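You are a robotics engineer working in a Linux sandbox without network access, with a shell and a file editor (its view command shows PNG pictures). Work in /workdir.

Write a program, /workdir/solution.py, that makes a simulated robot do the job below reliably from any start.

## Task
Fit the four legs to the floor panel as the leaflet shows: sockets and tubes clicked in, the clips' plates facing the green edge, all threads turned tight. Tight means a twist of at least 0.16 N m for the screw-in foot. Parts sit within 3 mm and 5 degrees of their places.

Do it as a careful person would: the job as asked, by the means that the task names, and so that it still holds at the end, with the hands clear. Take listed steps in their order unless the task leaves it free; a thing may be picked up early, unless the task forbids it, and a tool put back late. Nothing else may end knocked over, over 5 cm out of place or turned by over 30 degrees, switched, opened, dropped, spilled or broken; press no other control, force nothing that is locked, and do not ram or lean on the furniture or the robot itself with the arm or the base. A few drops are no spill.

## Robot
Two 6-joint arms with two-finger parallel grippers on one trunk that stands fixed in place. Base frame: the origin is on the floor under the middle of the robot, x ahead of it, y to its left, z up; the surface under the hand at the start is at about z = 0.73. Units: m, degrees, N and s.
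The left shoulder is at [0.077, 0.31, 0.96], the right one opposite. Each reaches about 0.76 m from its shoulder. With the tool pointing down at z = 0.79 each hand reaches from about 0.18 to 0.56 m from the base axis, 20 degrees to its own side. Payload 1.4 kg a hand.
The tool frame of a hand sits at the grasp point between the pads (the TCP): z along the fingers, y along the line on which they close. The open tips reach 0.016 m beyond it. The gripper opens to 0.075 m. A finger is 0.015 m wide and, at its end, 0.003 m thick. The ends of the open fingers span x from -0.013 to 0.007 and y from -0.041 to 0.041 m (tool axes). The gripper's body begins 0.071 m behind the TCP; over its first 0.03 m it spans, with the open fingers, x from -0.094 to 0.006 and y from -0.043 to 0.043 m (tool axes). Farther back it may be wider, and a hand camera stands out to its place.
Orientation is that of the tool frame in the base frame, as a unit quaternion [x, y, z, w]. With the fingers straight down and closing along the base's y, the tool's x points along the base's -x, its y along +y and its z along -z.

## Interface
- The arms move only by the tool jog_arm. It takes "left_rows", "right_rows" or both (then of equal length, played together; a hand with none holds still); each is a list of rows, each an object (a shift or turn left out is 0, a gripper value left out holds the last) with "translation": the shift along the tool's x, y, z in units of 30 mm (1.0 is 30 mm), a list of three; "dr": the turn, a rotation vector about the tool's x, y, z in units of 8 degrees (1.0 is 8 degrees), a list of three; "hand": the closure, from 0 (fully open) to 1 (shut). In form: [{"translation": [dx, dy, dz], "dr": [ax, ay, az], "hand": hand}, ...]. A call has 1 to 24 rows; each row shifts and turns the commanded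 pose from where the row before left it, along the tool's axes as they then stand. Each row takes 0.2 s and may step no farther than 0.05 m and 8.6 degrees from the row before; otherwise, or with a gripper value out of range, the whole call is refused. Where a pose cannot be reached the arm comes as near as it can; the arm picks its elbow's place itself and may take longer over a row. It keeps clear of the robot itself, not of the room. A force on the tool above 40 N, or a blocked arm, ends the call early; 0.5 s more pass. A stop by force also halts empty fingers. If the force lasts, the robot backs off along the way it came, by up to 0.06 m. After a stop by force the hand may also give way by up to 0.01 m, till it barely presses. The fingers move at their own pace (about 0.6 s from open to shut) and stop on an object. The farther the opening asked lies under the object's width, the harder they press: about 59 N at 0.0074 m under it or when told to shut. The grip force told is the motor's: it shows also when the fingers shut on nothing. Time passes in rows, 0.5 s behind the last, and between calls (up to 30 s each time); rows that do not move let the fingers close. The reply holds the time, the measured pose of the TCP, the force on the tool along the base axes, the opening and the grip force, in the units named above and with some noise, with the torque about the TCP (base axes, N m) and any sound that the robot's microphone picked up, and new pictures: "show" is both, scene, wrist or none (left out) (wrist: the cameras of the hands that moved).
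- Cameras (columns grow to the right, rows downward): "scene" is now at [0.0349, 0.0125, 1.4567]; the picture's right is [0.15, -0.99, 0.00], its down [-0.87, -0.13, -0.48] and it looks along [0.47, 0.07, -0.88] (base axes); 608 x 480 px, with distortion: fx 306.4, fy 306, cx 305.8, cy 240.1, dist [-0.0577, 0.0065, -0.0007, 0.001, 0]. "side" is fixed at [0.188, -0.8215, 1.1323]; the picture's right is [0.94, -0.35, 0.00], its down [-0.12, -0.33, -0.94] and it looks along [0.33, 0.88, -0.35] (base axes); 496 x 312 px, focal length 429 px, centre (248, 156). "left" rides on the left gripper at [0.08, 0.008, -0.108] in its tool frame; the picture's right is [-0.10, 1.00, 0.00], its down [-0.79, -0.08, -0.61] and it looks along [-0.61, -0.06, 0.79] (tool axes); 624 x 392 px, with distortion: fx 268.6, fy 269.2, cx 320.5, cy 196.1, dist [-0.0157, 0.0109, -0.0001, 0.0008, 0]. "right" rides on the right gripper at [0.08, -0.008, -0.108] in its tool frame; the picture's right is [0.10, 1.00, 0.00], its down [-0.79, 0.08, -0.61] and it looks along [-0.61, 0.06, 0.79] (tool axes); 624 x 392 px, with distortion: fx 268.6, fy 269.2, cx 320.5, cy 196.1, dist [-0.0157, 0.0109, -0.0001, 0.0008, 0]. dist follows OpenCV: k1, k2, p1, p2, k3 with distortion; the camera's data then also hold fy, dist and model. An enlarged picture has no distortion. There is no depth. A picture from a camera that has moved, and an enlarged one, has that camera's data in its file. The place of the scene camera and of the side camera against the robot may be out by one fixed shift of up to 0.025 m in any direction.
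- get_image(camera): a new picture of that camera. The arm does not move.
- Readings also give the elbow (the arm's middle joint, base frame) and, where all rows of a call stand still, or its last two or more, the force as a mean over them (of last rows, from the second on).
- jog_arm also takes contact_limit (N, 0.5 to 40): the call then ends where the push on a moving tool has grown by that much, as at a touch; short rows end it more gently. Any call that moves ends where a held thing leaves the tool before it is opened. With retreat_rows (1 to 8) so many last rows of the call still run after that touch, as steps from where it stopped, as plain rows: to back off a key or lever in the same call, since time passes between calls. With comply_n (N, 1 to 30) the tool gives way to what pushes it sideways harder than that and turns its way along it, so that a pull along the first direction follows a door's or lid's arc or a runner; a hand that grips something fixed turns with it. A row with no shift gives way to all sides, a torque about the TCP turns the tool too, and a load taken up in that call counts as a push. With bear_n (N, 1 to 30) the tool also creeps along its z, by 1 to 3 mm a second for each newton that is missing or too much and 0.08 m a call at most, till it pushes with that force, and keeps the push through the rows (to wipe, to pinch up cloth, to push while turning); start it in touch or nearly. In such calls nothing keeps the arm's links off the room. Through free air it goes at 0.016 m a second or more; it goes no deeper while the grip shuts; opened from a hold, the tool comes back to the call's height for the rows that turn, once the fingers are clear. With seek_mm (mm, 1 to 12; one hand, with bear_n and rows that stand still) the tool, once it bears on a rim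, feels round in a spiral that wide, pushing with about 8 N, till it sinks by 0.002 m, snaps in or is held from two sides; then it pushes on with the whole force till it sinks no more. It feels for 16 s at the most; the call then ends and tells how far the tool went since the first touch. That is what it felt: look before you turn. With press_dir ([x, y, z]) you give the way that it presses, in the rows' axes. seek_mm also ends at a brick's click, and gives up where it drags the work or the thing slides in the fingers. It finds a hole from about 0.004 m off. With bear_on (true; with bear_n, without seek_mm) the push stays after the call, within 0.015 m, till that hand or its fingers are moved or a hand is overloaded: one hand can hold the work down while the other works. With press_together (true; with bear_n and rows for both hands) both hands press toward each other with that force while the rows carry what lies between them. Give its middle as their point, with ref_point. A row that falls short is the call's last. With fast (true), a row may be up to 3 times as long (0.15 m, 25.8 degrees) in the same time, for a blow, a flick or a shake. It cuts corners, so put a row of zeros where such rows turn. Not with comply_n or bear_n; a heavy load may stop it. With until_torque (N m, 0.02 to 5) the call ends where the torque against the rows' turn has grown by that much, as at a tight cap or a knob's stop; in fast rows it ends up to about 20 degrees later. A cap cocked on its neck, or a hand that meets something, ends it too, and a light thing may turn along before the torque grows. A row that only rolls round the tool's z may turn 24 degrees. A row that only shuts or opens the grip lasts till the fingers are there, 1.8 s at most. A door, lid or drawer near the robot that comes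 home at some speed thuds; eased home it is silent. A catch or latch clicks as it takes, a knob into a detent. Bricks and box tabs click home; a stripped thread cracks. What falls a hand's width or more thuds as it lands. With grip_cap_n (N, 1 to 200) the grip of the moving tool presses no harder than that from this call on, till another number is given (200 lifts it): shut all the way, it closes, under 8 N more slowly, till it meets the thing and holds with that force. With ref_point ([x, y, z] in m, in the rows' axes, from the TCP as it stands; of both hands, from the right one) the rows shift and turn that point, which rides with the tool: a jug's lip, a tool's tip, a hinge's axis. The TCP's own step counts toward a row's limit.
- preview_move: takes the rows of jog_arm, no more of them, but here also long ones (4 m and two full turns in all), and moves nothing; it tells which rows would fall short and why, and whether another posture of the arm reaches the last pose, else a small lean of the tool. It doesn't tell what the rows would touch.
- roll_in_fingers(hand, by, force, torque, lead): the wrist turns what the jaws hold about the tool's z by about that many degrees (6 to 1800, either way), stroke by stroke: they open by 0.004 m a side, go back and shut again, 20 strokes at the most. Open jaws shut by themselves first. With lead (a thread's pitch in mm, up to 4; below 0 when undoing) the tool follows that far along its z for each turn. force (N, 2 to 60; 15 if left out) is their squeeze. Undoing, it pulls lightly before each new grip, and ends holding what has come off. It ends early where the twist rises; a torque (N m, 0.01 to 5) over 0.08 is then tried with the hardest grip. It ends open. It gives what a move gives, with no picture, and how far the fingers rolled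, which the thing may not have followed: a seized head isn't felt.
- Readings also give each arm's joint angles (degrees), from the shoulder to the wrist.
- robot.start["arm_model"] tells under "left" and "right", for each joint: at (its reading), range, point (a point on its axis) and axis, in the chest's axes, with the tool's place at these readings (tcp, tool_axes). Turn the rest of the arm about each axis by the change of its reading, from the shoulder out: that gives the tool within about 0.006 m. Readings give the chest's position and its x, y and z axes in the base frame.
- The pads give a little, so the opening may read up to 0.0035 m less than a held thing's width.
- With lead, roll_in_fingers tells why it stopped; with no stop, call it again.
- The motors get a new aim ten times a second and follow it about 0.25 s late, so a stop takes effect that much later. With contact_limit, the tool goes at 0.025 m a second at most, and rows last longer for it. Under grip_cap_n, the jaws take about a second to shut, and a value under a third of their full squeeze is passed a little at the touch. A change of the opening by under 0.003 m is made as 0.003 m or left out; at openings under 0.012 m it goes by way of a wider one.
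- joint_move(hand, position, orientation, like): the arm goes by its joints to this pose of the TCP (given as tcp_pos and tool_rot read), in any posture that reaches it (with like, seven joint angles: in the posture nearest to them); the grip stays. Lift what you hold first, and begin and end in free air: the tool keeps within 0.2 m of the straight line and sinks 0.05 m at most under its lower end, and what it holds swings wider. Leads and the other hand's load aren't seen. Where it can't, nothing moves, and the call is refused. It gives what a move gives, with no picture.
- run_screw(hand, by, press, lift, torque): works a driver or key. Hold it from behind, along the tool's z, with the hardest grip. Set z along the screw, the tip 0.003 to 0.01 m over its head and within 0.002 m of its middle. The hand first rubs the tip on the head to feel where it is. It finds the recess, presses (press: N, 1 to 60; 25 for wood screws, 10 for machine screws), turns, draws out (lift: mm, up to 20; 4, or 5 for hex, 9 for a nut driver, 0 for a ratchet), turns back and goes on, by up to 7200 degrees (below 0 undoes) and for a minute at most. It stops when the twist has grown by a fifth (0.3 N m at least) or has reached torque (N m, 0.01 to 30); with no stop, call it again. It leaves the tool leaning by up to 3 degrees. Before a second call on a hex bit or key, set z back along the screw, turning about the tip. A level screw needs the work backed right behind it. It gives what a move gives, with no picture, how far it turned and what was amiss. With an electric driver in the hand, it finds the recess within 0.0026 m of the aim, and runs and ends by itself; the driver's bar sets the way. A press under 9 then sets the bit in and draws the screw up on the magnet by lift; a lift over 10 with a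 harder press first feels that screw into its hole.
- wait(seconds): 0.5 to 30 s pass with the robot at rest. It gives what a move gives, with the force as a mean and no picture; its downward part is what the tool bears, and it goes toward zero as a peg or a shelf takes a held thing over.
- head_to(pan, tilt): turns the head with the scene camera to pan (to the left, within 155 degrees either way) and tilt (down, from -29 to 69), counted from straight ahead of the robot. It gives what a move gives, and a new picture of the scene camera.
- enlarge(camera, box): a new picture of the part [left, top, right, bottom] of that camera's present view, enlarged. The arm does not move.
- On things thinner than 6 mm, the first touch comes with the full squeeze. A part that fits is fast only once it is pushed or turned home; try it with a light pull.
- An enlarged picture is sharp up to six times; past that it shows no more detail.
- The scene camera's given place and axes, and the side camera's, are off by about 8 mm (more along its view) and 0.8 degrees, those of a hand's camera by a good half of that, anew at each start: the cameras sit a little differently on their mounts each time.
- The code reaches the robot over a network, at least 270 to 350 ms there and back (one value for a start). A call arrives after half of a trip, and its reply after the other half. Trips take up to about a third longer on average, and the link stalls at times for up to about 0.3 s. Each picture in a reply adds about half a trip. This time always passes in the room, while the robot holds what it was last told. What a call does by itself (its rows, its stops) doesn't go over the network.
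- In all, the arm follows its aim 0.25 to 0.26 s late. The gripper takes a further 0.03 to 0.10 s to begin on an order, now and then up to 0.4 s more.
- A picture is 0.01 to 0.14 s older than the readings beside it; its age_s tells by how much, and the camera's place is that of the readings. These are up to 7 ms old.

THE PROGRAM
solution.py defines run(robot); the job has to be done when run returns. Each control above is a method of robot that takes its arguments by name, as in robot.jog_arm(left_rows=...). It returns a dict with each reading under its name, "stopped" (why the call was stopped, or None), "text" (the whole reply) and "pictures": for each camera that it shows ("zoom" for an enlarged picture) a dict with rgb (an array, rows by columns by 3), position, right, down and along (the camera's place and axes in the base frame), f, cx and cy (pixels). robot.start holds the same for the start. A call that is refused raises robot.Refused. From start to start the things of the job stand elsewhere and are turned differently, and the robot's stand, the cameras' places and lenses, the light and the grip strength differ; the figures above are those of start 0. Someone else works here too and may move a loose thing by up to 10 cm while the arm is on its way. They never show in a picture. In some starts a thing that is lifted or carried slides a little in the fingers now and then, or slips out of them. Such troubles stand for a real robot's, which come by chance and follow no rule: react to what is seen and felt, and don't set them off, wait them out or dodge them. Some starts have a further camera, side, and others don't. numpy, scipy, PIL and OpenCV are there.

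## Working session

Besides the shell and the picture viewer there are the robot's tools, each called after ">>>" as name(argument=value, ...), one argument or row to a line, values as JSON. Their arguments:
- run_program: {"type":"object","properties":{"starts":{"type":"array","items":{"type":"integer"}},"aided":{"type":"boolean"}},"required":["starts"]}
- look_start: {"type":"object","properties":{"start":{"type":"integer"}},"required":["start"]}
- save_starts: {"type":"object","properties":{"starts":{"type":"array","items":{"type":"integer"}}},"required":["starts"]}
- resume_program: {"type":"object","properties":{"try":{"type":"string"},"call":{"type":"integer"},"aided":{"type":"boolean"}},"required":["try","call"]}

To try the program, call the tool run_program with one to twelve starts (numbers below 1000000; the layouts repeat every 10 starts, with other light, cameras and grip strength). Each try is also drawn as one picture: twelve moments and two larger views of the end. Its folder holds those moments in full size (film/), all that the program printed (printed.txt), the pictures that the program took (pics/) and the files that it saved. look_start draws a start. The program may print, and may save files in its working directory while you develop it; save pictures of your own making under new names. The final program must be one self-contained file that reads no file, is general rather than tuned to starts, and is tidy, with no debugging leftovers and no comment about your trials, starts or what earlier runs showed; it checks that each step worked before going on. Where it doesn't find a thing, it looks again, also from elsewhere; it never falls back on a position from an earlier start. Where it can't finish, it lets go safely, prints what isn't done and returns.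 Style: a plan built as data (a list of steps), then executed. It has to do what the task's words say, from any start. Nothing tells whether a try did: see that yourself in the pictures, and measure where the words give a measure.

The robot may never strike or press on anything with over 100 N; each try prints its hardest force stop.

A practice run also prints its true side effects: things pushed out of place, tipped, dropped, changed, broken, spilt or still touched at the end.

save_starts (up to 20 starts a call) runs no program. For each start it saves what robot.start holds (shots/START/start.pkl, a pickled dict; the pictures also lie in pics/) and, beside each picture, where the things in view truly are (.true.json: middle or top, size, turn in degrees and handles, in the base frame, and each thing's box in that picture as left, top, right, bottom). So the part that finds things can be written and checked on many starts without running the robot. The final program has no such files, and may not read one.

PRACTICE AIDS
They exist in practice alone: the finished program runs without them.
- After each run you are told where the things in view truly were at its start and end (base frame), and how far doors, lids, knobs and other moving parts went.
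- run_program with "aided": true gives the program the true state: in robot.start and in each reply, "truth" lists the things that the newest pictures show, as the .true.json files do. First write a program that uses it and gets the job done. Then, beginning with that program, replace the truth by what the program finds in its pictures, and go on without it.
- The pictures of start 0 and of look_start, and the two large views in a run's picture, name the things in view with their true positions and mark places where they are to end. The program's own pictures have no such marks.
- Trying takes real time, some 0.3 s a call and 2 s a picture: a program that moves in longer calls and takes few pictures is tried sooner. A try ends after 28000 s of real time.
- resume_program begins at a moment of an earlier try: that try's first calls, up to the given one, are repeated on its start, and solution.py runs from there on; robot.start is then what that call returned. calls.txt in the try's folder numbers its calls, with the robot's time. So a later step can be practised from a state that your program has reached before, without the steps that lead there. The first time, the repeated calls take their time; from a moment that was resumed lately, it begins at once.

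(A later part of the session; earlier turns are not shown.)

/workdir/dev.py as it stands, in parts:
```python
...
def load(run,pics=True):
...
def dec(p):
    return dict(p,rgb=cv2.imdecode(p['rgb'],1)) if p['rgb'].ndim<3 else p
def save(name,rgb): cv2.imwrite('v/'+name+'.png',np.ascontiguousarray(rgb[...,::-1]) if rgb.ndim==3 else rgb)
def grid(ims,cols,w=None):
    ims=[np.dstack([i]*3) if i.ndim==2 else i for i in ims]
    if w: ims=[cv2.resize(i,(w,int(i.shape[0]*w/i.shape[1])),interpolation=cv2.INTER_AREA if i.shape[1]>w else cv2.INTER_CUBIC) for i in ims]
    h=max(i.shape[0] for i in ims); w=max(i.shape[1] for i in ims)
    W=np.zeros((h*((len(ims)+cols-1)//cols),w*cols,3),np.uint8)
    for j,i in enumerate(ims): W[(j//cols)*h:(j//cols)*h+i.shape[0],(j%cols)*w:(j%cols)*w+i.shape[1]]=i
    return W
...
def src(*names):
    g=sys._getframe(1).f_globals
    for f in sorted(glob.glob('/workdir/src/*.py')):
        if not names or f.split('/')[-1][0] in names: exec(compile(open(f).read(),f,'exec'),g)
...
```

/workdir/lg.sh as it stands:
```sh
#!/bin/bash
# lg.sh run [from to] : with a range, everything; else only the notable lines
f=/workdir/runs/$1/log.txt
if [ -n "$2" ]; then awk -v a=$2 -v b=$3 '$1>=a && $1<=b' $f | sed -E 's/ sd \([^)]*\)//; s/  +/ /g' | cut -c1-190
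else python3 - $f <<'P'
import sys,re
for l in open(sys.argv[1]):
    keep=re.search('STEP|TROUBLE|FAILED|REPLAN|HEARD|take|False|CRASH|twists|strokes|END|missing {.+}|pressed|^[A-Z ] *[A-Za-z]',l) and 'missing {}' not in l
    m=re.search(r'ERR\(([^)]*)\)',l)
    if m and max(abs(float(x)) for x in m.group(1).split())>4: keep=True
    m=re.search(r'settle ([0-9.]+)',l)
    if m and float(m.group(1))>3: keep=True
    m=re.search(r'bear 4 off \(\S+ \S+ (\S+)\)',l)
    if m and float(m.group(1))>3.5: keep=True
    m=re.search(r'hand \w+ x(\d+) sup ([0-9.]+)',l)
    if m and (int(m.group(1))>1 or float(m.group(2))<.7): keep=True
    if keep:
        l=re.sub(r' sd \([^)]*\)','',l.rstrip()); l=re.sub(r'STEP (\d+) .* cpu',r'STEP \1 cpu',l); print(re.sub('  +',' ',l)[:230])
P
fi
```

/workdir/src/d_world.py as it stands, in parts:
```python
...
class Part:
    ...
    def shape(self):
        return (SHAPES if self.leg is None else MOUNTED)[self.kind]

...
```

>>> run_program(
  starts=[40,41,42,43,45,46,47,48],
  aided=true,
)

```text
start 40: the program ran to its end; ended at 1853 s after 882 calls; force stops 0; side effects: none; picture: runs/024_start40/film.png
truly, at the start (base frame, m): plinth clip middle [0.548, 0.524, 0.748], turned -30.0 degrees; plinth clip middle [0.54, 0.411, 0.748], turned 80.0 degrees; leg socket middle [0.313, 0.47, 0.758], turned 45.0 degrees; leg tube middle [0.311, -0.254, 0.755], turned 58.0 degrees; screw-in foot middle [0.607, -0.288, 0.758], turned 6.0 degrees; leg socket middle [0.443, 0.547, 0.757], turned 16.0 degrees; leg tube middle [0.47, -0.361, 0.753], turned -78.0 degrees; screw-in foot middle [0.481, -0.151, 0.76], turned 19.0 degrees; leg socket middle [0.552, 0.335, 0.757], turned 29.0 degrees; leg tube middle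 [0.474, -0.223, 0.786], turned 79.0 degrees; screw-in foot middle [0.615, -0.158, 0.758], turned -42.0 degrees; leg socket middle [0.424, 0.312, 0.758], turned -166.0 degrees; leg tube middle [0.311, -0.006, 0.755], turned 15.0 degrees; screw-in foot middle [0.292, -0.107, 0.758], turned -24.0 degrees; leg kit board middle [0.475, 0.11, 0.747], turned -90.0 degrees; unit floor panel middle [0.476, 0.11, 0.748], turned -90.0 degrees
truly, at the end (base frame, m): plinth clip middle [0.402, 0.011, 0.792], turned -91.0 degrees; plinth clip middle [0.403, 0.21, 0.792], turned -90.0 degrees; leg socket middle [0.41, 0.21, 0.765], turned 43.0 degrees; leg tube middle [0.409, 0.01, 0.809], turned 143.0 degrees; screw-in foot middle [0.409, 0.01, 0.854], turned 46.0 degrees; leg socket middle [0.409, 0.01, 0.765], turned -59.0 degrees; leg tube middle [0.41, 0.21, 0.809], turned -71.0 degrees; screw-in foot middle [0.56, 0.21, 0.854], turned 158.0 degrees; leg socket middle [0.56, 0.21, 0.765], turned 15.0 degrees; leg tube middle [0.559, 0.01, 0.809], turned 123.0 degrees; screw-in foot middle [0.41, 0.21, 0.854], turned -2.0 degrees; leg socket middle [0.559, 0.01, 0.765], turned 174.0 degrees; leg tube middle [0.56, 0.21, 0.809], turned 133.0 degrees; screw-in foot middle [0.559, 0.01, 0.854], turned 15.0 degrees
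truly, parts that move: way bar (green end pushed in: it drives in; red: o slides from -5 (shut) to 5 (open) mm: 5 at the start, 5 to 5 on the way, 5 at the end; electric cross screwdriver shaft turns from 0 (shut) to 360 (open) degrees: -0 at the start, -0 to -0 on the way, -0 at the end
All four legs are fitted.
calls 882 time 1848 cpu 50

start 41: the program ran to its end; ended at 1802 s after 868 calls; force stops 0; side effects: none; picture: runs/024_start41/film.png
truly, at the start (base frame, m): plinth clip middle [0.593, 0.348, 0.748], turned -61.0 degrees; plinth clip middle [0.528, 0.166, 0.748], turned 126.0 degrees; leg socket middle [0.509, 0.372, 0.757], turned 93.0 degrees; leg tube middle [0.39, -0.434, 0.755], turned 163.0 degrees; screw-in foot middle [0.321, -0.413, 0.758], turned 86.0 degrees; leg socket middle [0.361, 0.158, 0.758], turned -83.0 degrees; leg tube middle [0.485, -0.256, 0.755], turned 168.0 degrees; screw-in foot middle [0.432, -0.334, 0.758], turned -159.0 degrees; leg socket middle [0.298, 0.312, 0.757], turned 123.0 degrees; leg tube middle [0.581, -0.481, 0.755], turned 85.0 degrees; screw-in foot middle [0.463, -0.473, 0.759], turned -44.0 degrees; leg socket middle [0.344, 0.393, 0.757], turned -177.0 degrees; leg tube middle [0.643, -0.368, 0.755], turned 43.0 degrees; screw-in foot middle [0.633, -0.277, 0.758], turned 147.0 degrees; leg kit board middle [0.475, -0.04, 0.747], turned -90.0 degrees; unit floor panel middle [0.476, -0.04, 0.748], turned -90.0 degrees
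truly, at the end (base frame, m): plinth clip middle [0.404, -0.139, 0.792], turned -91.0 degrees; plinth clip middle [0.407, 0.061, 0.792], turned -92.0 degrees; leg socket middle [0.564, 0.058, 0.765], turned 58.0 degrees; leg tube middle [0.561, -0.141, 0.809], turned -98.0 degrees; screw-in foot middle [0.411, -0.139, 0.854], turned 134.0 degrees; leg socket middle [0.561, -0.141, 0.765], turned -49.0 degrees; leg tube middle [0.411, -0.139, 0.809], turned -42.0 degrees; screw-in foot middle [0.414, 0.061, 0.854], turned -93.0 degrees; leg socket middle [0.414, 0.061, 0.765], turned 84.0 degrees; leg tube middle [0.564, 0.058, 0.809], turned 164.0 degrees; screw-in foot middle [0.561, -0.141, 0.854], turned 44.0 degrees; leg socket middle [0.411, -0.139, 0.765], turned 97.0 degrees; leg tube middle [0.414, 0.061, 0.809], turned -177.0 degrees; screw-in foot middle [0.564, 0.058, 0.854], turned -179.0 degrees
truly, parts that move: way bar (green end pushed in: it drives in; red: o slides from -5 (shut) to 5 (open) mm: 5 at the start, 5 to 5 on the way, 5 at the end; electric cross screwdriver shaft turns from 0 (shut) to 360 (open) degrees: -0 at the start, -0 to -0 on the way, -0 at the end
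While trying to click in the tube of leg 3: the right arm stopped: stopped in row 5 (right hand): the held thing left the tool; the commanded pose is now the measured one.
All four legs are fitted.
calls 868 time 1797 cpu 45

start 42: the program ran to its end; ended at 1947 s after 926 calls; force stops 0; side effects: none; picture: runs/024_start42/film.png
truly, at the start (base frame, m): plinth clip middle [0.636, 0.397, 0.748], turned -3.0 degrees; plinth clip middle [0.707, 0.329, 0.748], turned -3.0 degrees; leg socket middle [0.499, 0.461, 0.758], turned 10.0 degrees; leg tube middle [0.359, 0.122, 0.755], turned 16.0 degrees; screw-in foot middle [0.344, -0.122, 0.758], turned -130.0 degrees; leg socket middle [0.426, 0.249, 0.758], turned -1.0 degrees; leg tube middle [0.661, -0.291, 0.755], turned 2.0 degrees; screw-in foot middle [0.494, -0.411, 0.749], turned 35.0 degrees; leg socket middle [0.345, 0.416, 0.757], turned -127.0 degrees; leg tube middle [0.381, -0.301, 0.755], turned 94.0 degrees; screw-in foot middle [0.617, -0.356, 0.762], turned -72.0 degrees; leg socket middle [0.528, 0.252, 0.758], turned 107.0 degrees; leg tube middle [0.397, -0.349, 0.755], turned 88.0 degrees; screw-in foot middle [0.53, -0.172, 0.76], turned 162.0 degrees; leg kit board middle [0.525, 0.06, 0.747], turned -90.0 degrees; unit floor panel middle [0.526, 0.06, 0.748], turned -90.0 degrees
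truly, at the end (base frame, m): plinth clip middle [0.453, -0.039, 0.792], turned -89.0 degrees; plinth clip middle [0.454, 0.161, 0.792], turned -93.0 degrees; leg socket middle [0.459, -0.04, 0.765], turned -65.0 degrees; leg tube middle [0.61, 0.159, 0.809], turned -119.0 degrees; screw-in foot middle [0.61, 0.159, 0.854], turned -86.0 degrees; leg socket middle [0.609, -0.041, 0.765], turned -34.0 degrees; leg tube middle [0.46, 0.16, 0.809], turned 151.0 degrees; screw-in foot middle [0.459, -0.04, 0.854], turned 79.0 degrees; leg socket middle [0.46, 0.16, 0.765], turned -162.0 degrees; leg tube middle [0.609, -0.041, 0.809], turned 144.0 degrees; screw-in foot middle [0.609, -0.041, 0.854], turned -32.0 degrees; leg socket middle [0.61, 0.159, 0.765], turned 155.0 degrees; leg tube middle [0.459, -0.04, 0.809], turned 150.0 degrees; screw-in foot middle [0.46, 0.16, 0.854], turned -4.0 degrees
While trying to click in the tube of leg 3: the right arm stopped: stopped in row 4 (right hand): the held thing left the tool; the commanded pose is now the measured one.
While trying to slide a clip onto leg 3, its plate toward the green edge: a clip is no longer where it was.
All four legs are fitted.
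calls 926 time 1942 cpu 68

start 43: the program ran to its end; ended at 2062 s after 974 calls; force stops 1, the hardest at 40 N; side effects: none; picture: runs/024_start43/film.png
truly, at the start (base frame, m): plinth clip middle [0.577, 0.494, 0.748], turned 9.0 degrees; plinth clip middle [0.39, 0.533, 0.748], turned 134.0 degrees; leg socket middle [0.334, 0.458, 0.758], turned -2.0 degrees; leg tube middle [0.299, -0.101, 0.755], turned -32.0 degrees; screw-in foot middle [0.621, -0.29, 0.758], turned 72.0 degrees; leg socket middle [0.38, 0.36, 0.76], turned -90.0 degrees; leg tube middle [0.4, -0.336, 0.755], turned 49.0 degrees; screw-in foot middle [0.47, -0.105, 0.758], turned -43.0 degrees; leg socket middle [0.47, 0.45, 0.76], turned -90.0 degrees; leg tube middle [0.295, 0.039, 0.755], turned -54.0 degrees; screw-in foot middle [0.402, -0.274, 0.758], turned -170.0 degrees; leg socket middle [0.462, 0.307, 0.758], turned -69.0 degrees; leg tube middle [0.594, -0.158, 0.755], turned 154.0 degrees; screw-in foot middle [0.322, -0.269, 0.758], turned 93.0 degrees; leg kit board middle [0.475, 0.11, 0.747], turned -90.0 degrees; unit floor panel middle [0.476, 0.11, 0.748], turned -90.0 degrees
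truly, at the end (base frame, m): plinth clip middle [0.402, 0.013, 0.792], turned -94.0 degrees; plinth clip middle [0.405, 0.212, 0.792], turned -92.0 degrees; leg socket middle [0.413, 0.212, 0.765], turned -49.0 degrees; leg tube middle [0.408, 0.012, 0.809], turned 142.0 degrees; screw-in foot middle [0.413, 0.212, 0.854], turned 126.0 degrees; leg socket middle [0.562, 0.208, 0.765], turned -111.0 degrees; leg tube middle [0.558, 0.008, 0.809], turned 139.0 degrees; screw-in foot middle [0.558, 0.008, 0.854], turned -41.0 degrees; leg socket middle [0.408, 0.012, 0.765], turned -151.0 degrees; leg tube middle [0.562, 0.208, 0.809], turned -125.0 degrees; screw-in foot middle [0.408, 0.012, 0.854], turned -157.0 degrees; leg socket middle [0.558, 0.008, 0.765], turned -42.0 degrees; leg tube middle [0.413, 0.212, 0.809], turned 140.0 degrees; screw-in foot middle [0.562, 0.208, 0.854], turned 149.0 degrees
truly, parts that move: way bar (green end pushed in: it drives in; red: o slides from -5 (shut) to 5 (open) mm: 5 at the start, 5 to 5 on the way, 5 at the end; electric cross screwdriver shaft turns from 0 (shut) to 360 (open) degrees: -0 at the start, -0 to -0 on the way, -0 at the end
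While trying to click in the tube of leg 4: a tube is no longer where it was.
While trying to click in the tube of leg 4: the left arm stopped: stopped in row 1 (left hand): the force on the tool passed its limit at 40 N (the readings are from after the stop); the commanded pose is now the measured one.
All four legs are fitted.
calls 974 time 2055 cpu 69

start 45: the program ran to its end; ended at 1971 s after 971 calls; force stops 0; side effects: none; picture: runs/024_start45/film.png
truly, at the start (base frame, m): plinth clip middle [0.558, 0.422, 0.748], turned 162.0 degrees; plinth clip middle [0.421, 0.437, 0.748], turned -14.0 degrees; leg socket middle [0.279, 0.412, 0.758], turned -158.0 degrees; leg tube middle [0.239, -0.27, 0.755], turned -15.0 degrees; screw-in foot middle [0.598, -0.291, 0.758], turned 82.0 degrees; leg socket middle [0.542, 0.232, 0.757], turned 115.0 degrees; leg tube middle [0.447, -0.441, 0.755], turned 54.0 degrees; screw-in foot middle [0.351, -0.348, 0.757], turned 26.0 degrees; leg socket middle [0.251, 0.292, 0.757], turned -128.0 degrees; leg tube middle [0.559, -0.416, 0.755], turned 56.0 degrees; screw-in foot middle [0.263, -0.346, 0.758], turned -158.0 degrees; leg socket middle [0.466, 0.213, 0.758], turned 179.0 degrees; leg tube middle [0.438, -0.205, 0.755], turned -173.0 degrees; screw-in foot middle [0.38, -0.442, 0.758], turned -14.0 degrees; leg kit board middle [0.425, 0.01, 0.747], turned -90.0 degrees; unit floor panel middle [0.426, 0.01, 0.748], turned -90.0 degrees
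truly, at the end (base frame, m): plinth clip middle [0.356, 0.113, 0.792], turned -91.0 degrees; plinth clip middle [0.352, -0.088, 0.792], turned -90.0 degrees; leg socket middle [0.359, -0.088, 0.765], turned 61.0 degrees; leg tube middle [0.512, 0.109, 0.809], turned -20.0 degrees; screw-in foot middle [0.512, 0.109, 0.854], turned 117.0 degrees; leg socket middle [0.512, 0.109, 0.765], turned 99.0 degrees; leg tube middle [0.359, -0.088, 0.809], turned -177.0 degrees; screw-in foot middle [0.362, 0.112, 0.854], turned -58.0 degrees; leg socket middle [0.362, 0.112, 0.765], turned -153.0 degrees; leg tube middle [0.362, 0.112, 0.809], turned -122.0 degrees; screw-in foot middle [0.359, -0.088, 0.854], turned -108.0 degrees; leg socket middle [0.509, -0.091, 0.765], turned -165.0 degrees; leg tube middle [0.509, -0.091, 0.809], turned -123.0 degrees; screw-in foot middle [0.509, -0.091, 0.854], turned 31.0 degrees
truly, parts that move: way bar (green end pushed in: it drives in; red: o slides from -5 (shut) to 5 (open) mm: 5 at the start, 5 to 5 on the way, 5 at the end; electric cross screwdriver shaft turns from 0 (shut) to 360 (open) degrees: -0 at the start, -0 to -0 on the way, -0 at the end
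While trying to slide a clip onto leg 4, its plate toward the green edge: no clear way for the left arm.
While trying to screw in the foot of leg 4 till it is tight: the fingers have not shut on the foot as they should.
While trying to screw in the foot of leg 4 till it is tight: the fingers have not shut on the foot as they should.
While trying to screw in the foot of leg 4 till it is tight: the fingers have not shut on the foot as they should.
All four legs are fitted.
calls 971 time 1967 cpu 74

start 46: the program ran to its end; ended at 1155 s after 613 calls; force stops 0; side effects: none; picture: runs/024_start46/film.png
truly, at the start (base frame, m): plinth clip middle [0.546, 0.524, 0.748], turned 63.0 degrees; plinth clip middle [0.661, 0.188, 0.748], turned -61.0 degrees; leg socket middle [0.289, 0.23, 0.757], turned -93.0 degrees; leg tube middle [0.596, -0.166, 0.755], turned -70.0 degrees; screw-in foot middle [0.305, -0.273, 0.758], turned -63.0 degrees; leg socket middle [0.296, 0.339, 0.757], turned 8.0 degrees; leg tube middle [0.381, -0.323, 0.755], turned 107.0 degrees; screw-in foot middle [0.488, -0.223, 0.757], turned -51.0 degrees; leg socket middle [0.379, 0.539, 0.757], turned -111.0 degrees; leg tube middle [0.636, -0.27, 0.755], turned -32.0 degrees; screw-in foot middle [0.576, -0.366, 0.75], turned -173.0 degrees; leg socket middle [0.63, 0.475, 0.757], turned 22.0 degrees; leg tube middle [0.299, -0.103, 0.755], turned 8.0 degrees; screw-in foot middle [0.455, -0.425, 0.749], turned 14.0 degrees; leg kit board middle [0.475, 0.11, 0.747], turned -90.0 degrees; unit floor panel middle [0.476, 0.11, 0.748], turned -90.0 degrees
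truly, at the end (base frame, m): plinth clip middle [0.403, 0.011, 0.792], turned -89.0 degrees; plinth clip middle [0.654, 0.197, 0.748], turned -40.0 degrees; leg socket middle [0.56, 0.21, 0.765], turned -47.0 degrees; leg tube middle [0.41, 0.01, 0.809], turned 125.0 degrees; screw-in foot middle [0.305, -0.273, 0.758], turned -63.0 degrees; leg socket middle [0.41, 0.01, 0.765], turned -49.0 degrees; leg tube middle [0.56, 0.21, 0.809], turned -40.0 degrees; screw-in foot middle [0.488, -0.223, 0.757], turned -54.0 degrees; leg socket middle [0.56, 0.01, 0.765], turned 175.0 degrees; leg tube middle [0.41, 0.21, 0.809], turned -147.0 degrees; screw-in foot middle [0.576, -0.367, 0.749], turned -172.0 degrees; leg socket middle [0.41, 0.21, 0.765], turned -39.0 degrees; leg tube middle [0.56, 0.01, 0.809], turned -171.0 degrees; screw-in foot middle [0.455, -0.425, 0.749], turned 14.0 degrees
truly, parts that move: way bar (green end pushed in: it drives in; red: o slides from -5 (shut) to 5 (open) mm: 5 at the start, 5 to 5 on the way, 5 at the end; electric cross screwdriver shaft turns from 0 (shut) to 360 (open) degrees: -0 at the start, -0 to -0 on the way, -0 at the end
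While trying to click in the tube of leg 3: the tube does not go onto leg 3.
While pressing a tube home: the left arm stopped: row 3 (row 3: the arm would meet the robot's body; short by 0.008 m and 2.0 degrees).
While trying to slide a clip onto leg 3, its plate toward the green edge: the fingers have not shut on the clip as they should.
While trying to slide a clip onto leg 4, its plate toward the green edge: no clip can be brought to leg 4.
While trying to slide a clip onto leg 4, its plate toward the green edge: no clip can be brought to leg 4.
While trying to slide a clip onto leg 4, its plate toward the green edge: no clip can be brought to leg 4.
While trying to slide a clip onto leg 4, its plate toward the green edge: no clip can be brought to leg 4.
While trying to slide a clip onto leg 4, its plate toward the green edge: no clip can be brought to leg 4.
While trying to slide a clip onto leg 4, its plate toward the green edge: no clip can be brought to leg 4.
Not done: slide a clip onto leg 4, its plate toward the green edge; screw in the foot of leg 1 till it is tight; screw in the foot of leg 2 till it is tight; screw in the foot of leg 3 till it is tight; screw in the foot of leg 4 till it is tight; park the hands and inspect the work.
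calls 613 time 1150 cpu 121

start 47: the program ran to its end; ended at 1864 s after 871 calls; force stops 0; side effects: none; picture: runs/024_start47/film.png
truly, at the start (base frame, m): plinth clip middle [0.568, 0.32, 0.748], turned -86.0 degrees; plinth clip middle [0.658, 0.146, 0.748], turned -27.0 degrees; leg socket middle [0.317, 0.218, 0.758], turned -122.0 degrees; leg tube middle [0.634, -0.482, 0.755], turned -13.0 degrees; screw-in foot middle [0.564, -0.534, 0.758], turned 8.0 degrees; leg socket middle [0.299, 0.309, 0.757], turned 167.0 degrees; leg tube middle [0.354, -0.451, 0.755], turned -160.0 degrees; screw-in foot middle [0.31, -0.306, 0.758], turned 108.0 degrees; leg socket middle [0.548, 0.167, 0.757], turned -18.0 degrees; leg tube middle [0.428, -0.534, 0.755], turned -52.0 degrees; screw-in foot middle [0.607, -0.336, 0.758], turned -65.0 degrees; leg socket middle [0.448, 0.34, 0.757], turned -21.0 degrees; leg tube middle [0.478, -0.416, 0.786], turned 105.0 degrees; screw-in foot middle [0.308, -0.388, 0.758], turned -16.0 degrees; leg kit board middle [0.475, -0.09, 0.747], turned -90.0 degrees; unit floor panel middle [0.476, -0.09, 0.748], turned -90.0 degrees
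truly, at the end (base frame, m): plinth clip middle [0.402, -0.191, 0.792], turned -91.0 degrees; plinth clip middle [0.406, 0.01, 0.792], turned -91.0 degrees; leg socket middle [0.558, -0.194, 0.765], turned 178.0 degrees; leg tube middle [0.413, 0.01, 0.809], turned 154.0 degrees; screw-in foot middle [0.413, 0.01, 0.854], turned 71.0 degrees; leg socket middle [0.413, 0.01, 0.765], turned 135.0 degrees; leg tube middle [0.563, 0.006, 0.809], turned -99.0 degrees; screw-in foot middle [0.408, -0.19, 0.854], turned 126.0 degrees; leg socket middle [0.563, 0.006, 0.765], turned -33.0 degrees; leg tube middle [0.408, -0.19, 0.809], turned 154.0 degrees; screw-in foot middle [0.563, 0.006, 0.854], turned -31.0 degrees; leg socket middle [0.408, -0.19, 0.765], turned -112.0 degrees; leg tube middle [0.558, -0.194, 0.809], turned 134.0 degrees; screw-in foot middle [0.558, -0.194, 0.854], turned 44.0 degrees
truly, parts that move: way bar (green end pushed in: it drives in; red: o slides from -5 (shut) to 5 (open) mm: 5 at the start, 5 to 5 on the way, 5 at the end; electric cross screwdriver shaft turns from 0 (shut) to 360 (open) degrees: -0 at the start, -0 to -0 on the way, -0 at the end
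All four legs are fitted.
calls 871 time 1858 cpu 36

start 48: the program ran to its end; ended at 1329 s after 686 calls; force stops 0; side effects: none; picture: runs/024_start48/film.png
truly, at the start (base frame, m): plinth clip middle [0.564, 0.353, 0.748], turned -70.0 degrees; plinth clip middle [0.625, 0.219, 0.748], turned 156.0 degrees; leg socket middle [0.315, 0.279, 0.757], turned 92.0 degrees; leg tube middle [0.306, 0.017, 0.755], turned -29.0 degrees; screw-in foot middle [0.535, -0.215, 0.762], turned -90.0 degrees; leg socket middle [0.545, 0.435, 0.757], turned 106.0 degrees; leg tube middle [0.302, -0.094, 0.755], turned 150.0 degrees; screw-in foot middle [0.375, -0.384, 0.758], turned 133.0 degrees; leg socket middle [0.649, 0.341, 0.757], turned -57.0 degrees; leg tube middle [0.488, -0.3, 0.755], turned -179.0 degrees; screw-in foot middle [0.481, -0.512, 0.749], turned 105.0 degrees; leg socket middle [0.302, 0.203, 0.757], turned -87.0 degrees; leg tube middle [0.554, -0.429, 0.755], turned -78.0 degrees; screw-in foot middle [0.616, -0.289, 0.758], turned 165.0 degrees
truly, at the end (base frame, m): plinth clip middle [0.403, -0.089, 0.792], turned -90.0 degrees; plinth clip middle [0.403, 0.11, 0.792], turned -90.0 degrees; leg socket middle [0.409, -0.09, 0.765], turned 82.0 degrees; leg tube middle [0.56, 0.109, 0.809], turned -148.0 degrees; screw-in foot middle [0.409, -0.09, 0.863], turned -135.0 degrees; leg socket middle [0.56, 0.109, 0.765], turned 70.0 degrees; leg tube middle [0.559, -0.091, 0.809], turned 140.0 degrees; screw-in foot middle [0.559, -0.091, 0.854], turned 162.0 degrees; leg socket middle [0.41, 0.11, 0.765], turned -123.0 degrees; leg tube middle [0.41, 0.11, 0.809], turned -170.0 degrees; screw-in foot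 middle [0.481, -0.512, 0.749], turned 105.0 degrees; leg socket middle [0.559, -0.091, 0.765], turned -127.0 degrees; leg tube middle [0.409, -0.09, 0.809], turned -70.0 degrees; screw-in foot middle [0.56, 0.109, 0.854], turned -125.0 degrees
truly, parts that move: way bar (green end pushed in: it drives in; red: o slides from -5 (shut) to 5 (open) mm: 5 at the start, 5 to 5 on the way, 5 at the end; electric cross screwdriver shaft turns from 0 (shut) to 360 (open) degrees: -0 at the start, -0 to -0 on the way, -0 at the end
While trying to screw in the foot of leg 3 till it is tight: the right arm cannot reach that far.
While trying to screw in the foot of leg 3 till it is tight: the right arm cannot reach that far.
While trying to screw in the foot of leg 3 till it is tight: the right arm cannot reach that far.
While trying to screw in the foot of leg 3 till it is tight: the right arm cannot reach that far.
While trying to screw in the foot of leg 3 till it is tight: the right arm cannot reach that far.
While trying to screw in the foot of leg 3 till it is tight: the right arm cannot reach that far.
While trying to screw in the foot of leg 3 till it is tight: the right arm cannot reach that far.
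While trying to screw in the foot of leg 3 till it is tight: the right arm cannot reach that far.
Not done: screw in the foot of leg 3 till it is tight; screw in the foot of leg 4 till it is tight; park the hands and inspect the work.
calls 686 time 1325 cpu 51
```

```bash
cd /workdir; for s in 48 46; do echo "== $s"; ./lg.sh 024_start$s | grep -E "TROUBLE|REPLAN|HEARD|False|CRASH|END|strokes|STEP (5|1[0-9])" | cut -c1-200 | head -30; done; ./lg.sh 024_start48 545 575 | grep -v seated | cut -c1-170
```

```text
== 48
 137 273 STEP 5 cpu 16 rss 270
 274 541 STEP 10 cpu 22 rss 270
 300 593 STEP 11 cpu 23 rss 270
 342 673 STEP 12 cpu 24 rss 270
 364 716 strokes right lean 40 95
 463 931 STEP 13 cpu 26 rss 270
 494 990 strokes left lean 30 100
 591 1208 STEP 14 cpu 28 rss 270
 619 1263 strokes right lean 0 120
 619 1263 TROUBLE Trouble('the right arm cannot reach that far') travel_to < stand_off < screw_in < f < execute
 632 1274 STEP 14 cpu 32 rss 302
 632 1274 strokes right lean 0 120
 632 1274 TROUBLE Trouble('the right arm cannot reach that far') travel_to < stand_off < screw_in < f < execute
 641 1283 STEP 14 cpu 36 rss 303
 641 1283 strokes right lean 0 120
 641 1283 TROUBLE Trouble('the right arm cannot reach that far') travel_to < stand_off < screw_in < f < execute
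 650 1292 STEP 14 cpu 39 rss 303
 650 1292 strokes right lean 0 120
 650 1292 TROUBLE Trouble('the right arm cannot reach that far') travel_to < stand_off < screw_in < f < execute
 659 1300 STEP 14 cpu 42 rss 303
 659 1300 strokes right lean 0 120
 659 1300 TROUBLE Trouble('the right arm cannot reach that far') travel_to < stand_off < screw_in < f < execute
 668 1308 STEP 14 cpu 45 rss 313
 668 1308 strokes right lean 0 120
 668 1308 TROUBLE Trouble('the right arm cannot reach that far') travel_to < stand_off < screw_in < f < execute
 677 1317 STEP 14 cpu 48 rss 313
 677 1317 strokes right lean 0 120
 677 1317 TROUBLE Trouble('the right arm cannot reach that far') travel_to < stand_off < screw_in < f < execute
 686 1325 STEP 14 cpu 51 rss 318
 686 1325 strokes right lean 0 120
== 46
 153 295 STEP 5 cpu 21 rss 271
 347 654 TROUBLE Trouble('the tube does not go onto leg 3') insert < carry_out < bring < click_in < f < execute
 456 872 pressed tube to 25 clicked False firmest 37
 480 918 STEP 10 cpu 50 rss 301
 489 937 TROUBLE Trouble('the fingers have not shut on the clip as they should') check_width < take < carry_out < bring < slide_on < f < execute
 504 954 STEP 10 cpu 61 rss 303
 554 1060 STEP 11 cpu 62 rss 303
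 554 1060 TROUBLE Trouble('no clip can be brought to leg 4') plan_next < bring < slide_on < f < execute
 568 1075 STEP 11 cpu 73 rss 310
 568 1075 TROUBLE Trouble('no clip can be brought to leg 4') plan_next < bring < slide_on < f < execute
 577 1091 STEP 11 cpu 82 rss 310
 577 1091 TROUBLE Trouble('no clip can be brought to leg 4') plan_next < bring < slide_on < f < execute
 586 1106 STEP 11 cpu 92 rss 310
 586 1106 TROUBLE Trouble('no clip can be brought to leg 4') plan_next < bring < slide_on < f < execute
 595 1121 STEP 11 cpu 101 rss 314
 595 1121 TROUBLE Trouble('no clip can be brought to leg 4') plan_next < bring < slide_on < f < execute
 604 1135 STEP 11 cpu 111 rss 314
 604 1135 TROUBLE Trouble('no clip can be brought to leg 4') plan_next < bring < slide_on < f < execute
 613 1150 TROUBLE Enough() f < execute < run
 613 1150 END cpu 121
```

```bash
cd /workdir; ./lg.sh 024_start46 478 556 | grep -vE "seated|found|missing" | cut -c1-170 | head -50; ls runs/024_start46/dbg | awk '$0>="0480" && $0<"0520"'
```

```text
 480 918 STEP 10 slide a clip onto leg 3, its plate toward the green edge cpu 50 rss 301
 480 918 move cost 20 to leg
 480 918 take clip (186.8 78.1 748.0) t1 left h17 lean 40
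 482 926 fix l OK x1 0.93/25 0.89/16 surprise (-1.1 -0.1 -0.1|0.0 -0.3 0.2) panel (-0.1 0.0) 0.0
 483 926 sight clip True x1 sup 0.92/130 o0.94 c0.88 slide 1.5 moved (0.5 -0.6 0.3|0.6 -1.2 0.1) ERR(1.3 -0.5 0.3) tilt 0.5/0 yaw 28.5/29.0
 488 935 settle 6.1 in 1 q3 44
 489 937 shut w 0.0071 off (-5.3 -5.0 -1.2|0.9 -0.9 -0.6)
 489 937 TROUBLE Trouble('the fingers have not shut on the clip as they should') check_width < take < carry_out < bring < slide_on < f < execute
 504 954 head 0 58 0.84/603 0.85/103 panel (-0.5 -0.1) 0.0
 504 954 STEP 10 slide a clip onto leg 3, its plate toward the green edge cpu 61 rss 303
 504 954 move cost 25 to (-4.7 5.3 757.0) t0
 504 954 take clip (71.0 414.9 748.1) t1 left h17 lean 22
 505 974 fix l OK x1 0.93/71 0.00/0 surprise (-2.2 0.5 0.1|-0.2 0.1 0.3) panel (-0.5 -0.1) 0.0
 506 974 sight clip True x1 sup 0.92/143 o0.93 c0.86 slide 0.0 moved (1.4 -0.4 -0.5|0.7 -0.1 0.2) ERR(1.4 0.5 -0.4) tilt 1.2/0 yaw 153.6/153.0
 511 983 settle 2.0 in 1 q3 68
 512 984 shut w 0.0405 off (-0.9 1.5 -0.9|-0.3 -0.1 0.0)
 516 994 hand clip x1 sup 0.88/91 o0.84 c0.90 moved (-0.5 -0.0 -1.4|0.2 -0.4 -1.4) w 0.0405 ERR(-2.1 -3.3 -1.6) tilt 0.6/1 yaw 45.6/45.0
 516 994 fix l OK x1 0.95/100 0.95/38 surprise (0.5 3.3 1.1|0.1 -0.1 0.4) panel (-0.4 -0.1) 0.1
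 520 1001 bear 1 off (-1.7 0.8 0.4) turn 0.2 F [-0.5, 1.2, 5.3] 
 524 1008 move cost 13 to leg
 524 1008 take clip (-10.7 1.4 766.0) t0 left h17 lean 32
 525 1013 fix l OK x1 0.89/45 0.88/23 surprise (0.7 0.4 -0.8|-0.1 0.2 -0.1) panel (-0.6 -0.1) 0.1
 526 1013 sight clip True x1 sup 0.94/137 o0.98 c0.87 slide 3.4 moved (0.3 -2.1 0.5|-0.5 -0.0 -0.5) ERR(-0.4 -0.7 0.5) tilt 0.5/0 yaw 44.5/45.0
 531 1022 shut w 0.0405 off (0.1 -0.1 0.7|0.2 0.1 -0.0)
 534 1029 hand clip x1 sup 0.97/99 o0.96 c0.94 moved (-0.3 0.0 0.6|0.5 -0.1 0.7) w 0.0405 ERR(0.7 -1.3 -1.2) tilt 0.2/1 yaw -0.0/0.0
 534 1029 fix l OK x1 0.86/230 0.91/21 surprise (-0.4 1.5 1.3|0.0 -0.0 0.1) panel (-0.3 0.0) 0.1
 538 1035 settle 0.6 in 3 q3 102
 540 1036 hand clip x1 sup 0.96/101 o0.96 c0.93 moved (-0.0 0.0 0.0|-0.1 -0.1 -0.0) w 0.0405 ERR(1.0 -0.1 1.1) tilt 0.7/0 yaw -0.1/0.0
 540 1036 fix l OK x1 0.86/226 0.91/21 surprise (-0.9 -0.2 -1.6|0.1 0.2 -0.1) panel (-0.1 0.1) 0.1
 545 1044 settle 0.9 in 5 q3 102
 547 1048 bear 4 off (-0.9 0.5 -7.6) turn 0.5 F [0.7, -0.6, 4.1] 
 548 1051 bear 2 off (-0.9 0.2 -2.0) turn 0.3 F [0.7, 0.5, 6.0] 
 553 1060 fix l OK x1 0.85/216 0.92/22 surprise (1.0 -0.1 -0.4|-0.2 -0.1 -0.0) panel (-0.5 -0.2) 0.1
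 554 1060 sight clip True x1 sup 0.98/116 o0.97 c0.96 slide 0.0 moved (1.9 -0.2 -1.3|-0.9 0.6 -0.3) ERR(1.1 -1.5 -1.3) tilt 1.1/0 yaw -0.2/1.0
 554 1060 STEP 11 slide a clip onto leg 4, its plate toward the green edge cpu 62 rss 303
 554 1060 TROUBLE Trouble('no clip can be brought to leg 4') plan_next < bring < slide_on < f < execute
0483_sight.jpg
0504_search.jpg
0506_sight.jpg
0516_hand.jpg
```

```bash
cd /workdir; ./lg.sh 024_start46 240 366 | grep -vE "seated|found|missing| fix . OK x1" | cut -c1-170 | head -70
```

```text
 240 476 STEP 8 click in the tube of leg 3 cpu 26 rss 271
 240 476 move cost 25 to leg
 240 476 take tube (121.2 -276.4 755.4) t89 right h48 lean -50
 245 492 sight tube True x2 sup 0.94/150 o0.94 c0.91 slide 0.0 moved (2.9 -0.9 -0.1|0.7 -0.2 0.7) ERR(0.1 -0.3 0.3) tilt 89.8/90
 249 499 shut w 0.0305 off (-0.4 -1.2 -1.1|0.2 -0.3 -0.1)
 253 508 hand tube x2 sup 0.88/84 o0.95 c0.79 moved (-0.3 -0.3 -1.2|0.1 -1.0 0.1) w 0.0304 ERR(-0.4 0.1 -0.8) tilt 1.4/1
 258 516 settle 1.0 in 4 q3 75
 260 517 hand tube x2 sup 0.89/89 o0.96 c0.79 moved (-0.4 -0.4 -1.0|0.4 -1.5 0.5) w 0.0304 ERR(1.8 -2.0 2.2) tilt 1.7/2
 265 525 settle 0.5 in 5 q3 76
 267 529 bear 4 off (-1.1 2.4 19.1) turn 3.9 F [-4.1, -4.0, 11.0] 
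 268 532 bear 0 off (1.6 -3.0 2.2) turn 0.7 F [-0.9, 0.3, -3.3] 
 270 534 hand tube x2 sup 0.84/91 o0.96 c0.68 moved (-0.3 -0.5 -0.6|0.4 -0.9 0.5) w 0.0304 ERR(-0.2 -2.4 1.2) tilt 0.5/4
 275 542 settle 1.3 in 4 q3 76
 277 543 hand tube x2 sup 0.84/97 o0.96 c0.65 moved (-0.5 -0.9 -0.9|0.8 -1.5 1.0) w 0.0304 ERR(0.0 -4.6 0.2) tilt 1.5/4
 282 551 settle 1.7 in 5 q3 78
 284 555 bear 4 off (0.4 3.0 19.9) turn 3.3 F [-6.4, -4.9, 10.1] 
 285 558 bear 0 off (1.9 -0.8 3.7) turn 0.9 F [3.6, 1.0, -2.8] 
 287 559 hand tube x51 sup 0.74/100 o0.78 c0.65 moved (-0.2 -0.0 -0.3|0.0 -0.7 -0.0) w 0.0304 ERR(-0.2 -3.8 1.3) tilt 1.1/7
 292 567 settle 1.1 in 4 q3 76
 294 569 hand tube x51 sup 0.72/98 o0.74 c0.67 moved (-0.2 -0.1 -0.0|0.0 -0.2 0.0) w 0.0304 ERR(-1.0 -4.2 0.2) tilt 1.3/7
 299 577 settle 1.3 in 5 q3 76
 301 581 bear 4 off (0.1 2.4 19.3) turn 2.5 F [-8.2, -5.7, 11.0] 
 302 584 bear 0 off (3.1 -2.9 0.6) turn 1.3 F [1.7, 1.2, -2.8] 
 304 586 hand tube x51 sup 0.76/99 o0.84 c0.63 moved (-0.4 0.6 -0.7|-0.4 -1.1 -0.7) w 0.0304 ERR(-0.6 -4.7 1.2) tilt 2.0/6
 309 594 settle 0.7 in 4 q3 77
 311 595 hand tube x51 sup 0.78/99 o0.84 c0.67 moved (-0.8 -0.2 -1.2|0.2 -2.1 0.2) w 0.0304 ERR(1.2 -6.0 0.7) tilt 2.5/7
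 316 604 settle 1.0 in 5 q3 77
 318 608 bear 4 off (-0.5 1.6 19.2) turn 3.1 F [-8.1, -5.9, 10.7] 
 319 610 bear 0 off (1.2 -1.4 1.9) turn 1.0 F [-0.3, -0.6, -3.9] 
 321 612 hand tube x51 sup 0.72/103 o0.77 c0.64 moved (1.4 -0.2 2.2|0.0 3.7 0.3) w 0.0304 ERR(-0.0 -4.0 1.0) tilt 4.6/11
 326 620 settle 1.3 in 4 q3 77
 328 622 hand tube x2 sup 0.83/98 o0.93 c0.65 moved (-1.0 -1.3 -1.5|1.3 -2.6 1.6) w 0.0304 ERR(-1.5 -7.0 -0.2) tilt 2.7/7
 333 630 settle 2.3 in 5 q3 79
 335 634 bear 4 off (0.2 4.3 19.8) turn 3.4 F [-6.3, -3.9, 11.2] 
 336 637 bear 0 off (2.4 -0.7 4.0) turn 1.1 F [0.4, 0.7, -3.5] 
 338 638 hand tube x51 sup 0.75/100 o0.81 c0.62 moved (-0.0 0.2 -0.0|-0.1 -0.2 -0.3) w 0.0304 ERR(-0.7 -6.4 1.0) tilt 0.9/10
 341 644 settle 0.6 in 2 q3 78
 343 645 hand tube x51 sup 0.78/99 o0.85 c0.65 moved (0.1 0.0 -0.0|-0.1 0.1 -0.1) w 0.0304 ERR(-1.2 -5.4 -0.2) tilt 1.6/10
 344 648 settle 0.2 in 1 q3 78
 346 652 bear 4 off (-0.9 2.8 19.0) turn 2.3 F [-5.4, -5.7, 11.0] 
 347 654 bear 0 off (3.6 -1.7 2.6) turn 1.6 F [2.3, 0.2, -2.6] 
 347 654 TROUBLE Trouble('the tube does not go onto leg 3') insert < carry_out < bring < click_in < f < execute
 351 660 hand tube x51 sup 0.72/100 o0.71 c0.69 moved (0.9 0.9 1.3|-0.8 2.2 -0.9) w 0.0304 ERR(-0.6 -5.2 0.6) tilt 3.4/9
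 354 671 hand tube x51 sup 0.71/96 o0.78 c0.61 moved (0.5 0.6 0.9|-0.6 1.5 -0.7) w 0.0304 ERR(-1.5 3.0 0.6) tilt 1.0/5
 358 678 bear 1 off (0.5 2.8 1.6) turn 0.6 F [-3.1, -4.2, 4.3] 
```

```bash
cd /workdir; cat > t5.py <<'E'
from dev import *
src()
L=load('024_start46',False); ims=[]
for n,nm,k,r in L:
    if n in (482,) and nm!='note': ims.append(dec(r['pictures']['left'])['rgb'])
    if 482<=n<=490 and nm=='jog_arm': print(n,r['left_tcp_pos'],r['left_wrist_force'],r['left_torque'],r['left_joint angles'],r['left_width'])
for f in ('0483_sight','0253_hand','0294_hand','0338_hand'): ims.append(cv2.imread('runs/024_start46/dbg/%s.jpg'%f)[...,::-1])
im=cv2.imread('runs/024_start46/dbg/0504_search.jpg')[...,::-1]; h,w=im.shape[:2]; ims.append(im[:int(h*.55),int(w*.25):int(w*.65)])
save('a',grid(ims,3,620))
E
python t5.py
```

```text
482 [0.6379, 0.1697, 0.7979] [0.7, -0.2, 2.7] [0.0, 0.13, -0.08] [17.4, 62.0, 0.0, 57.3, 29.2, 116.5, 40.0] 0.0559
484 [0.6531, 0.1711, 0.7839] [-10.4, 3.2, 1.5] [-0.1, 0.03, 0.0] [17.1, 66.7, 0.0, 51.9, 28.6, 117.0, 38.8] 0.0498
485 [0.6502, 0.1705, 0.782] [8.8, -2.8, -2.1] [-0.02, -0.01, -0.01] [17.2, 66.5, 0.0, 52.7, 28.4, 117.1, 38.9] 0.0498
486 [0.6494, 0.1718, 0.7849] [10.7, -3.5, -2.5] [-0.06, 0.04, -0.03] [17.2, 65.9, 0.0, 53.2, 28.5, 117.5, 38.9] 0.0498
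487 [0.6709, 0.1782, 0.767] [-12.1, 3.2, 2.9] [0.04, -0.11, 0.09] [15.9, 72.7, 0.0, 44.2, 28.8, 116.6, 37.5] 0.0498
488 [0.6715, 0.178, 0.7676] [9.2, -3.1, 1.8] [-0.02, 0.13, -0.02] [16.0, 72.7, 0.0, 44.2, 28.6, 116.9, 37.5] 0.0498
489 [0.6666, 0.18, 0.7621] [1.5, 0.0, -0.1] [-0.1, -0.09, -0.06] [16.0, 72.7, 0.0, 45.2, 28.8, 117.2, 37.5] 0.0071
490 [0.6665, 0.1791, 0.7623] [-0.7, 0.7, -0.6] [-0.03, -0.03, 0.03] [16.1, 72.7, 0.0, 45.2, 28.7, 117.2, 37.5] 0.0071
```

View /workdir/v/a.png

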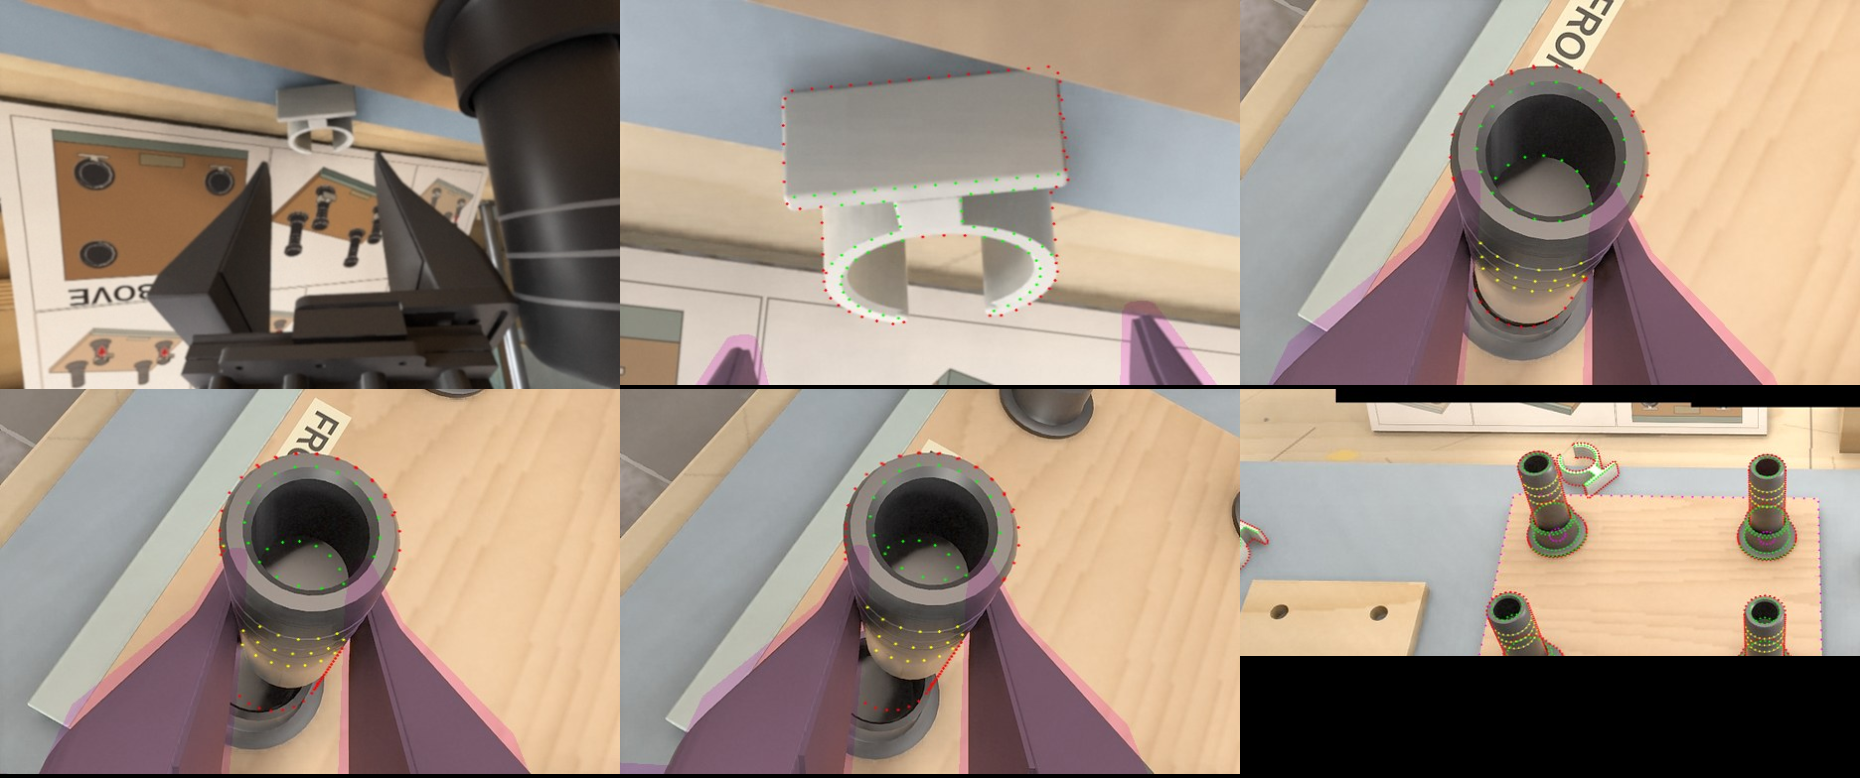

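```bash
cd /workdir; for s in 41 42 43 45; do echo "== $s"; ./lg.sh 024_start$s | grep -E "TROUBLE|REPLAN|HEARD|False|CRASH|FAILED" | cut -c1-150 | head -30; done
```

```text
== 41
 242 479 TROUBLE Trouble('the right arm stopped: stopped in row 5 (right hand): the held thing left the tool; the commanded pose is now the measured o
== 42
 145 297 fix r FAILED x3 0.29/12 0.00/0 surprise (0.1 1.1 -0.4|0.2 0.1 -0.1) panel (0.4 -0.5) 0.0
 151 304 fix r FAILED x3 0.67/4 0.00/0 surprise (-0.3 -0.0 -0.8|0.1 0.0 -0.0) panel (0.5 -0.4) 0.0
 213 426 TROUBLE Trouble('the right arm stopped: stopped in row 4 (right hand): the held thing left the tool; the commanded pose is now the measured o
 324 638 sight clip False x32 sup 0.05/126 o0.10 c0.00 slide 0.0 moved (0.0 -0.0 0.0|0.0 0.0 0.0) ERR(54.0 37.9 0.1) tilt 0.7/0 yaw 86.1/76.0
 324 638 TROUBLE Trouble('a clip is no longer where it was') stand_off < take < carry_out < bring < slide_on < f < execute
 783 1635 REPLAN
== 43
 154 306 fix r FAILED x3 0.00/0 0.00/0 surprise (0.0 0.0 0.0|0.0 0.0 0.0) panel (0.4 -0.1) 0.1
 158 311 fix r FAILED x3 0.00/0 0.00/0 surprise (0.0 0.0 0.0|0.0 0.0 0.0) panel (0.4 -0.1) 0.1
 247 494 sight tube False x33 sup 0.17/154 o0.20 c0.12 slide 0.0 moved (-0.0 0.0 0.0|0.0 0.0 0.0) ERR(-5.0 -47.6 0.5) tilt 89.8/90
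 247 494 TROUBLE Trouble('a tube is no longer where it was') stand_off < take < carry_out < bring < click_in < f < execute
 292 610 TROUBLE Trouble('the left arm stopped: stopped in row 1 (left hand): the force on the tool passed its limit at 40 N (the readings are from af
== 45
 173 328 fix r FAILED x3 0.39/115 0.86/26 surprise (-7.9 -10.2 8.4|-1.2 0.3 -1.3) panel (-0.3 5.3) -0.7
 255 500 fix l FAILED x3 0.27/83 0.72/30 surprise (2.9 -9.6 0.1|0.5 -0.6 -0.6) panel (0.7 -2.2) -0.1
 382 756 TROUBLE Trouble('no clear way for the left arm') route < travel < travel_to < hover < insert < carry_out < bring < slide_on < f < execute
 770 1588 TROUBLE Trouble('the fingers have not shut on the foot as they should') check_width < take < carry_out < bring < screw_in < f < execute
 791 1622 TROUBLE Trouble('the fingers have not shut on the foot as they should') check_width < take < carry_out < bring < screw_in < f < execute
 813 1657 TROUBLE Trouble('the fingers have not shut on the foot as they should') check_width < take < carry_out < bring < screw_in < f < execute
```

```bash
cd /workdir; f(){ ./lg.sh 024_start$1 $2 $3 | grep -vE "seated|found|missing {}" | cut -c1-165; echo; }; f 41 230 246; f 42 204 216; f 43 280 296; f 45 368 392; f 45 760 771;  f 45 786 792; f 45 808 814; f 45 828 840
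```

```text
grep: Invalid content of \{\}
grep: Invalid content of \{\}
grep: Invalid content of \{\}
grep: Invalid content of \{\}
grep: Invalid content of \{\}
grep: Invalid content of \{\}
grep: Invalid content of \{\}
grep: Invalid content of \{\}
```

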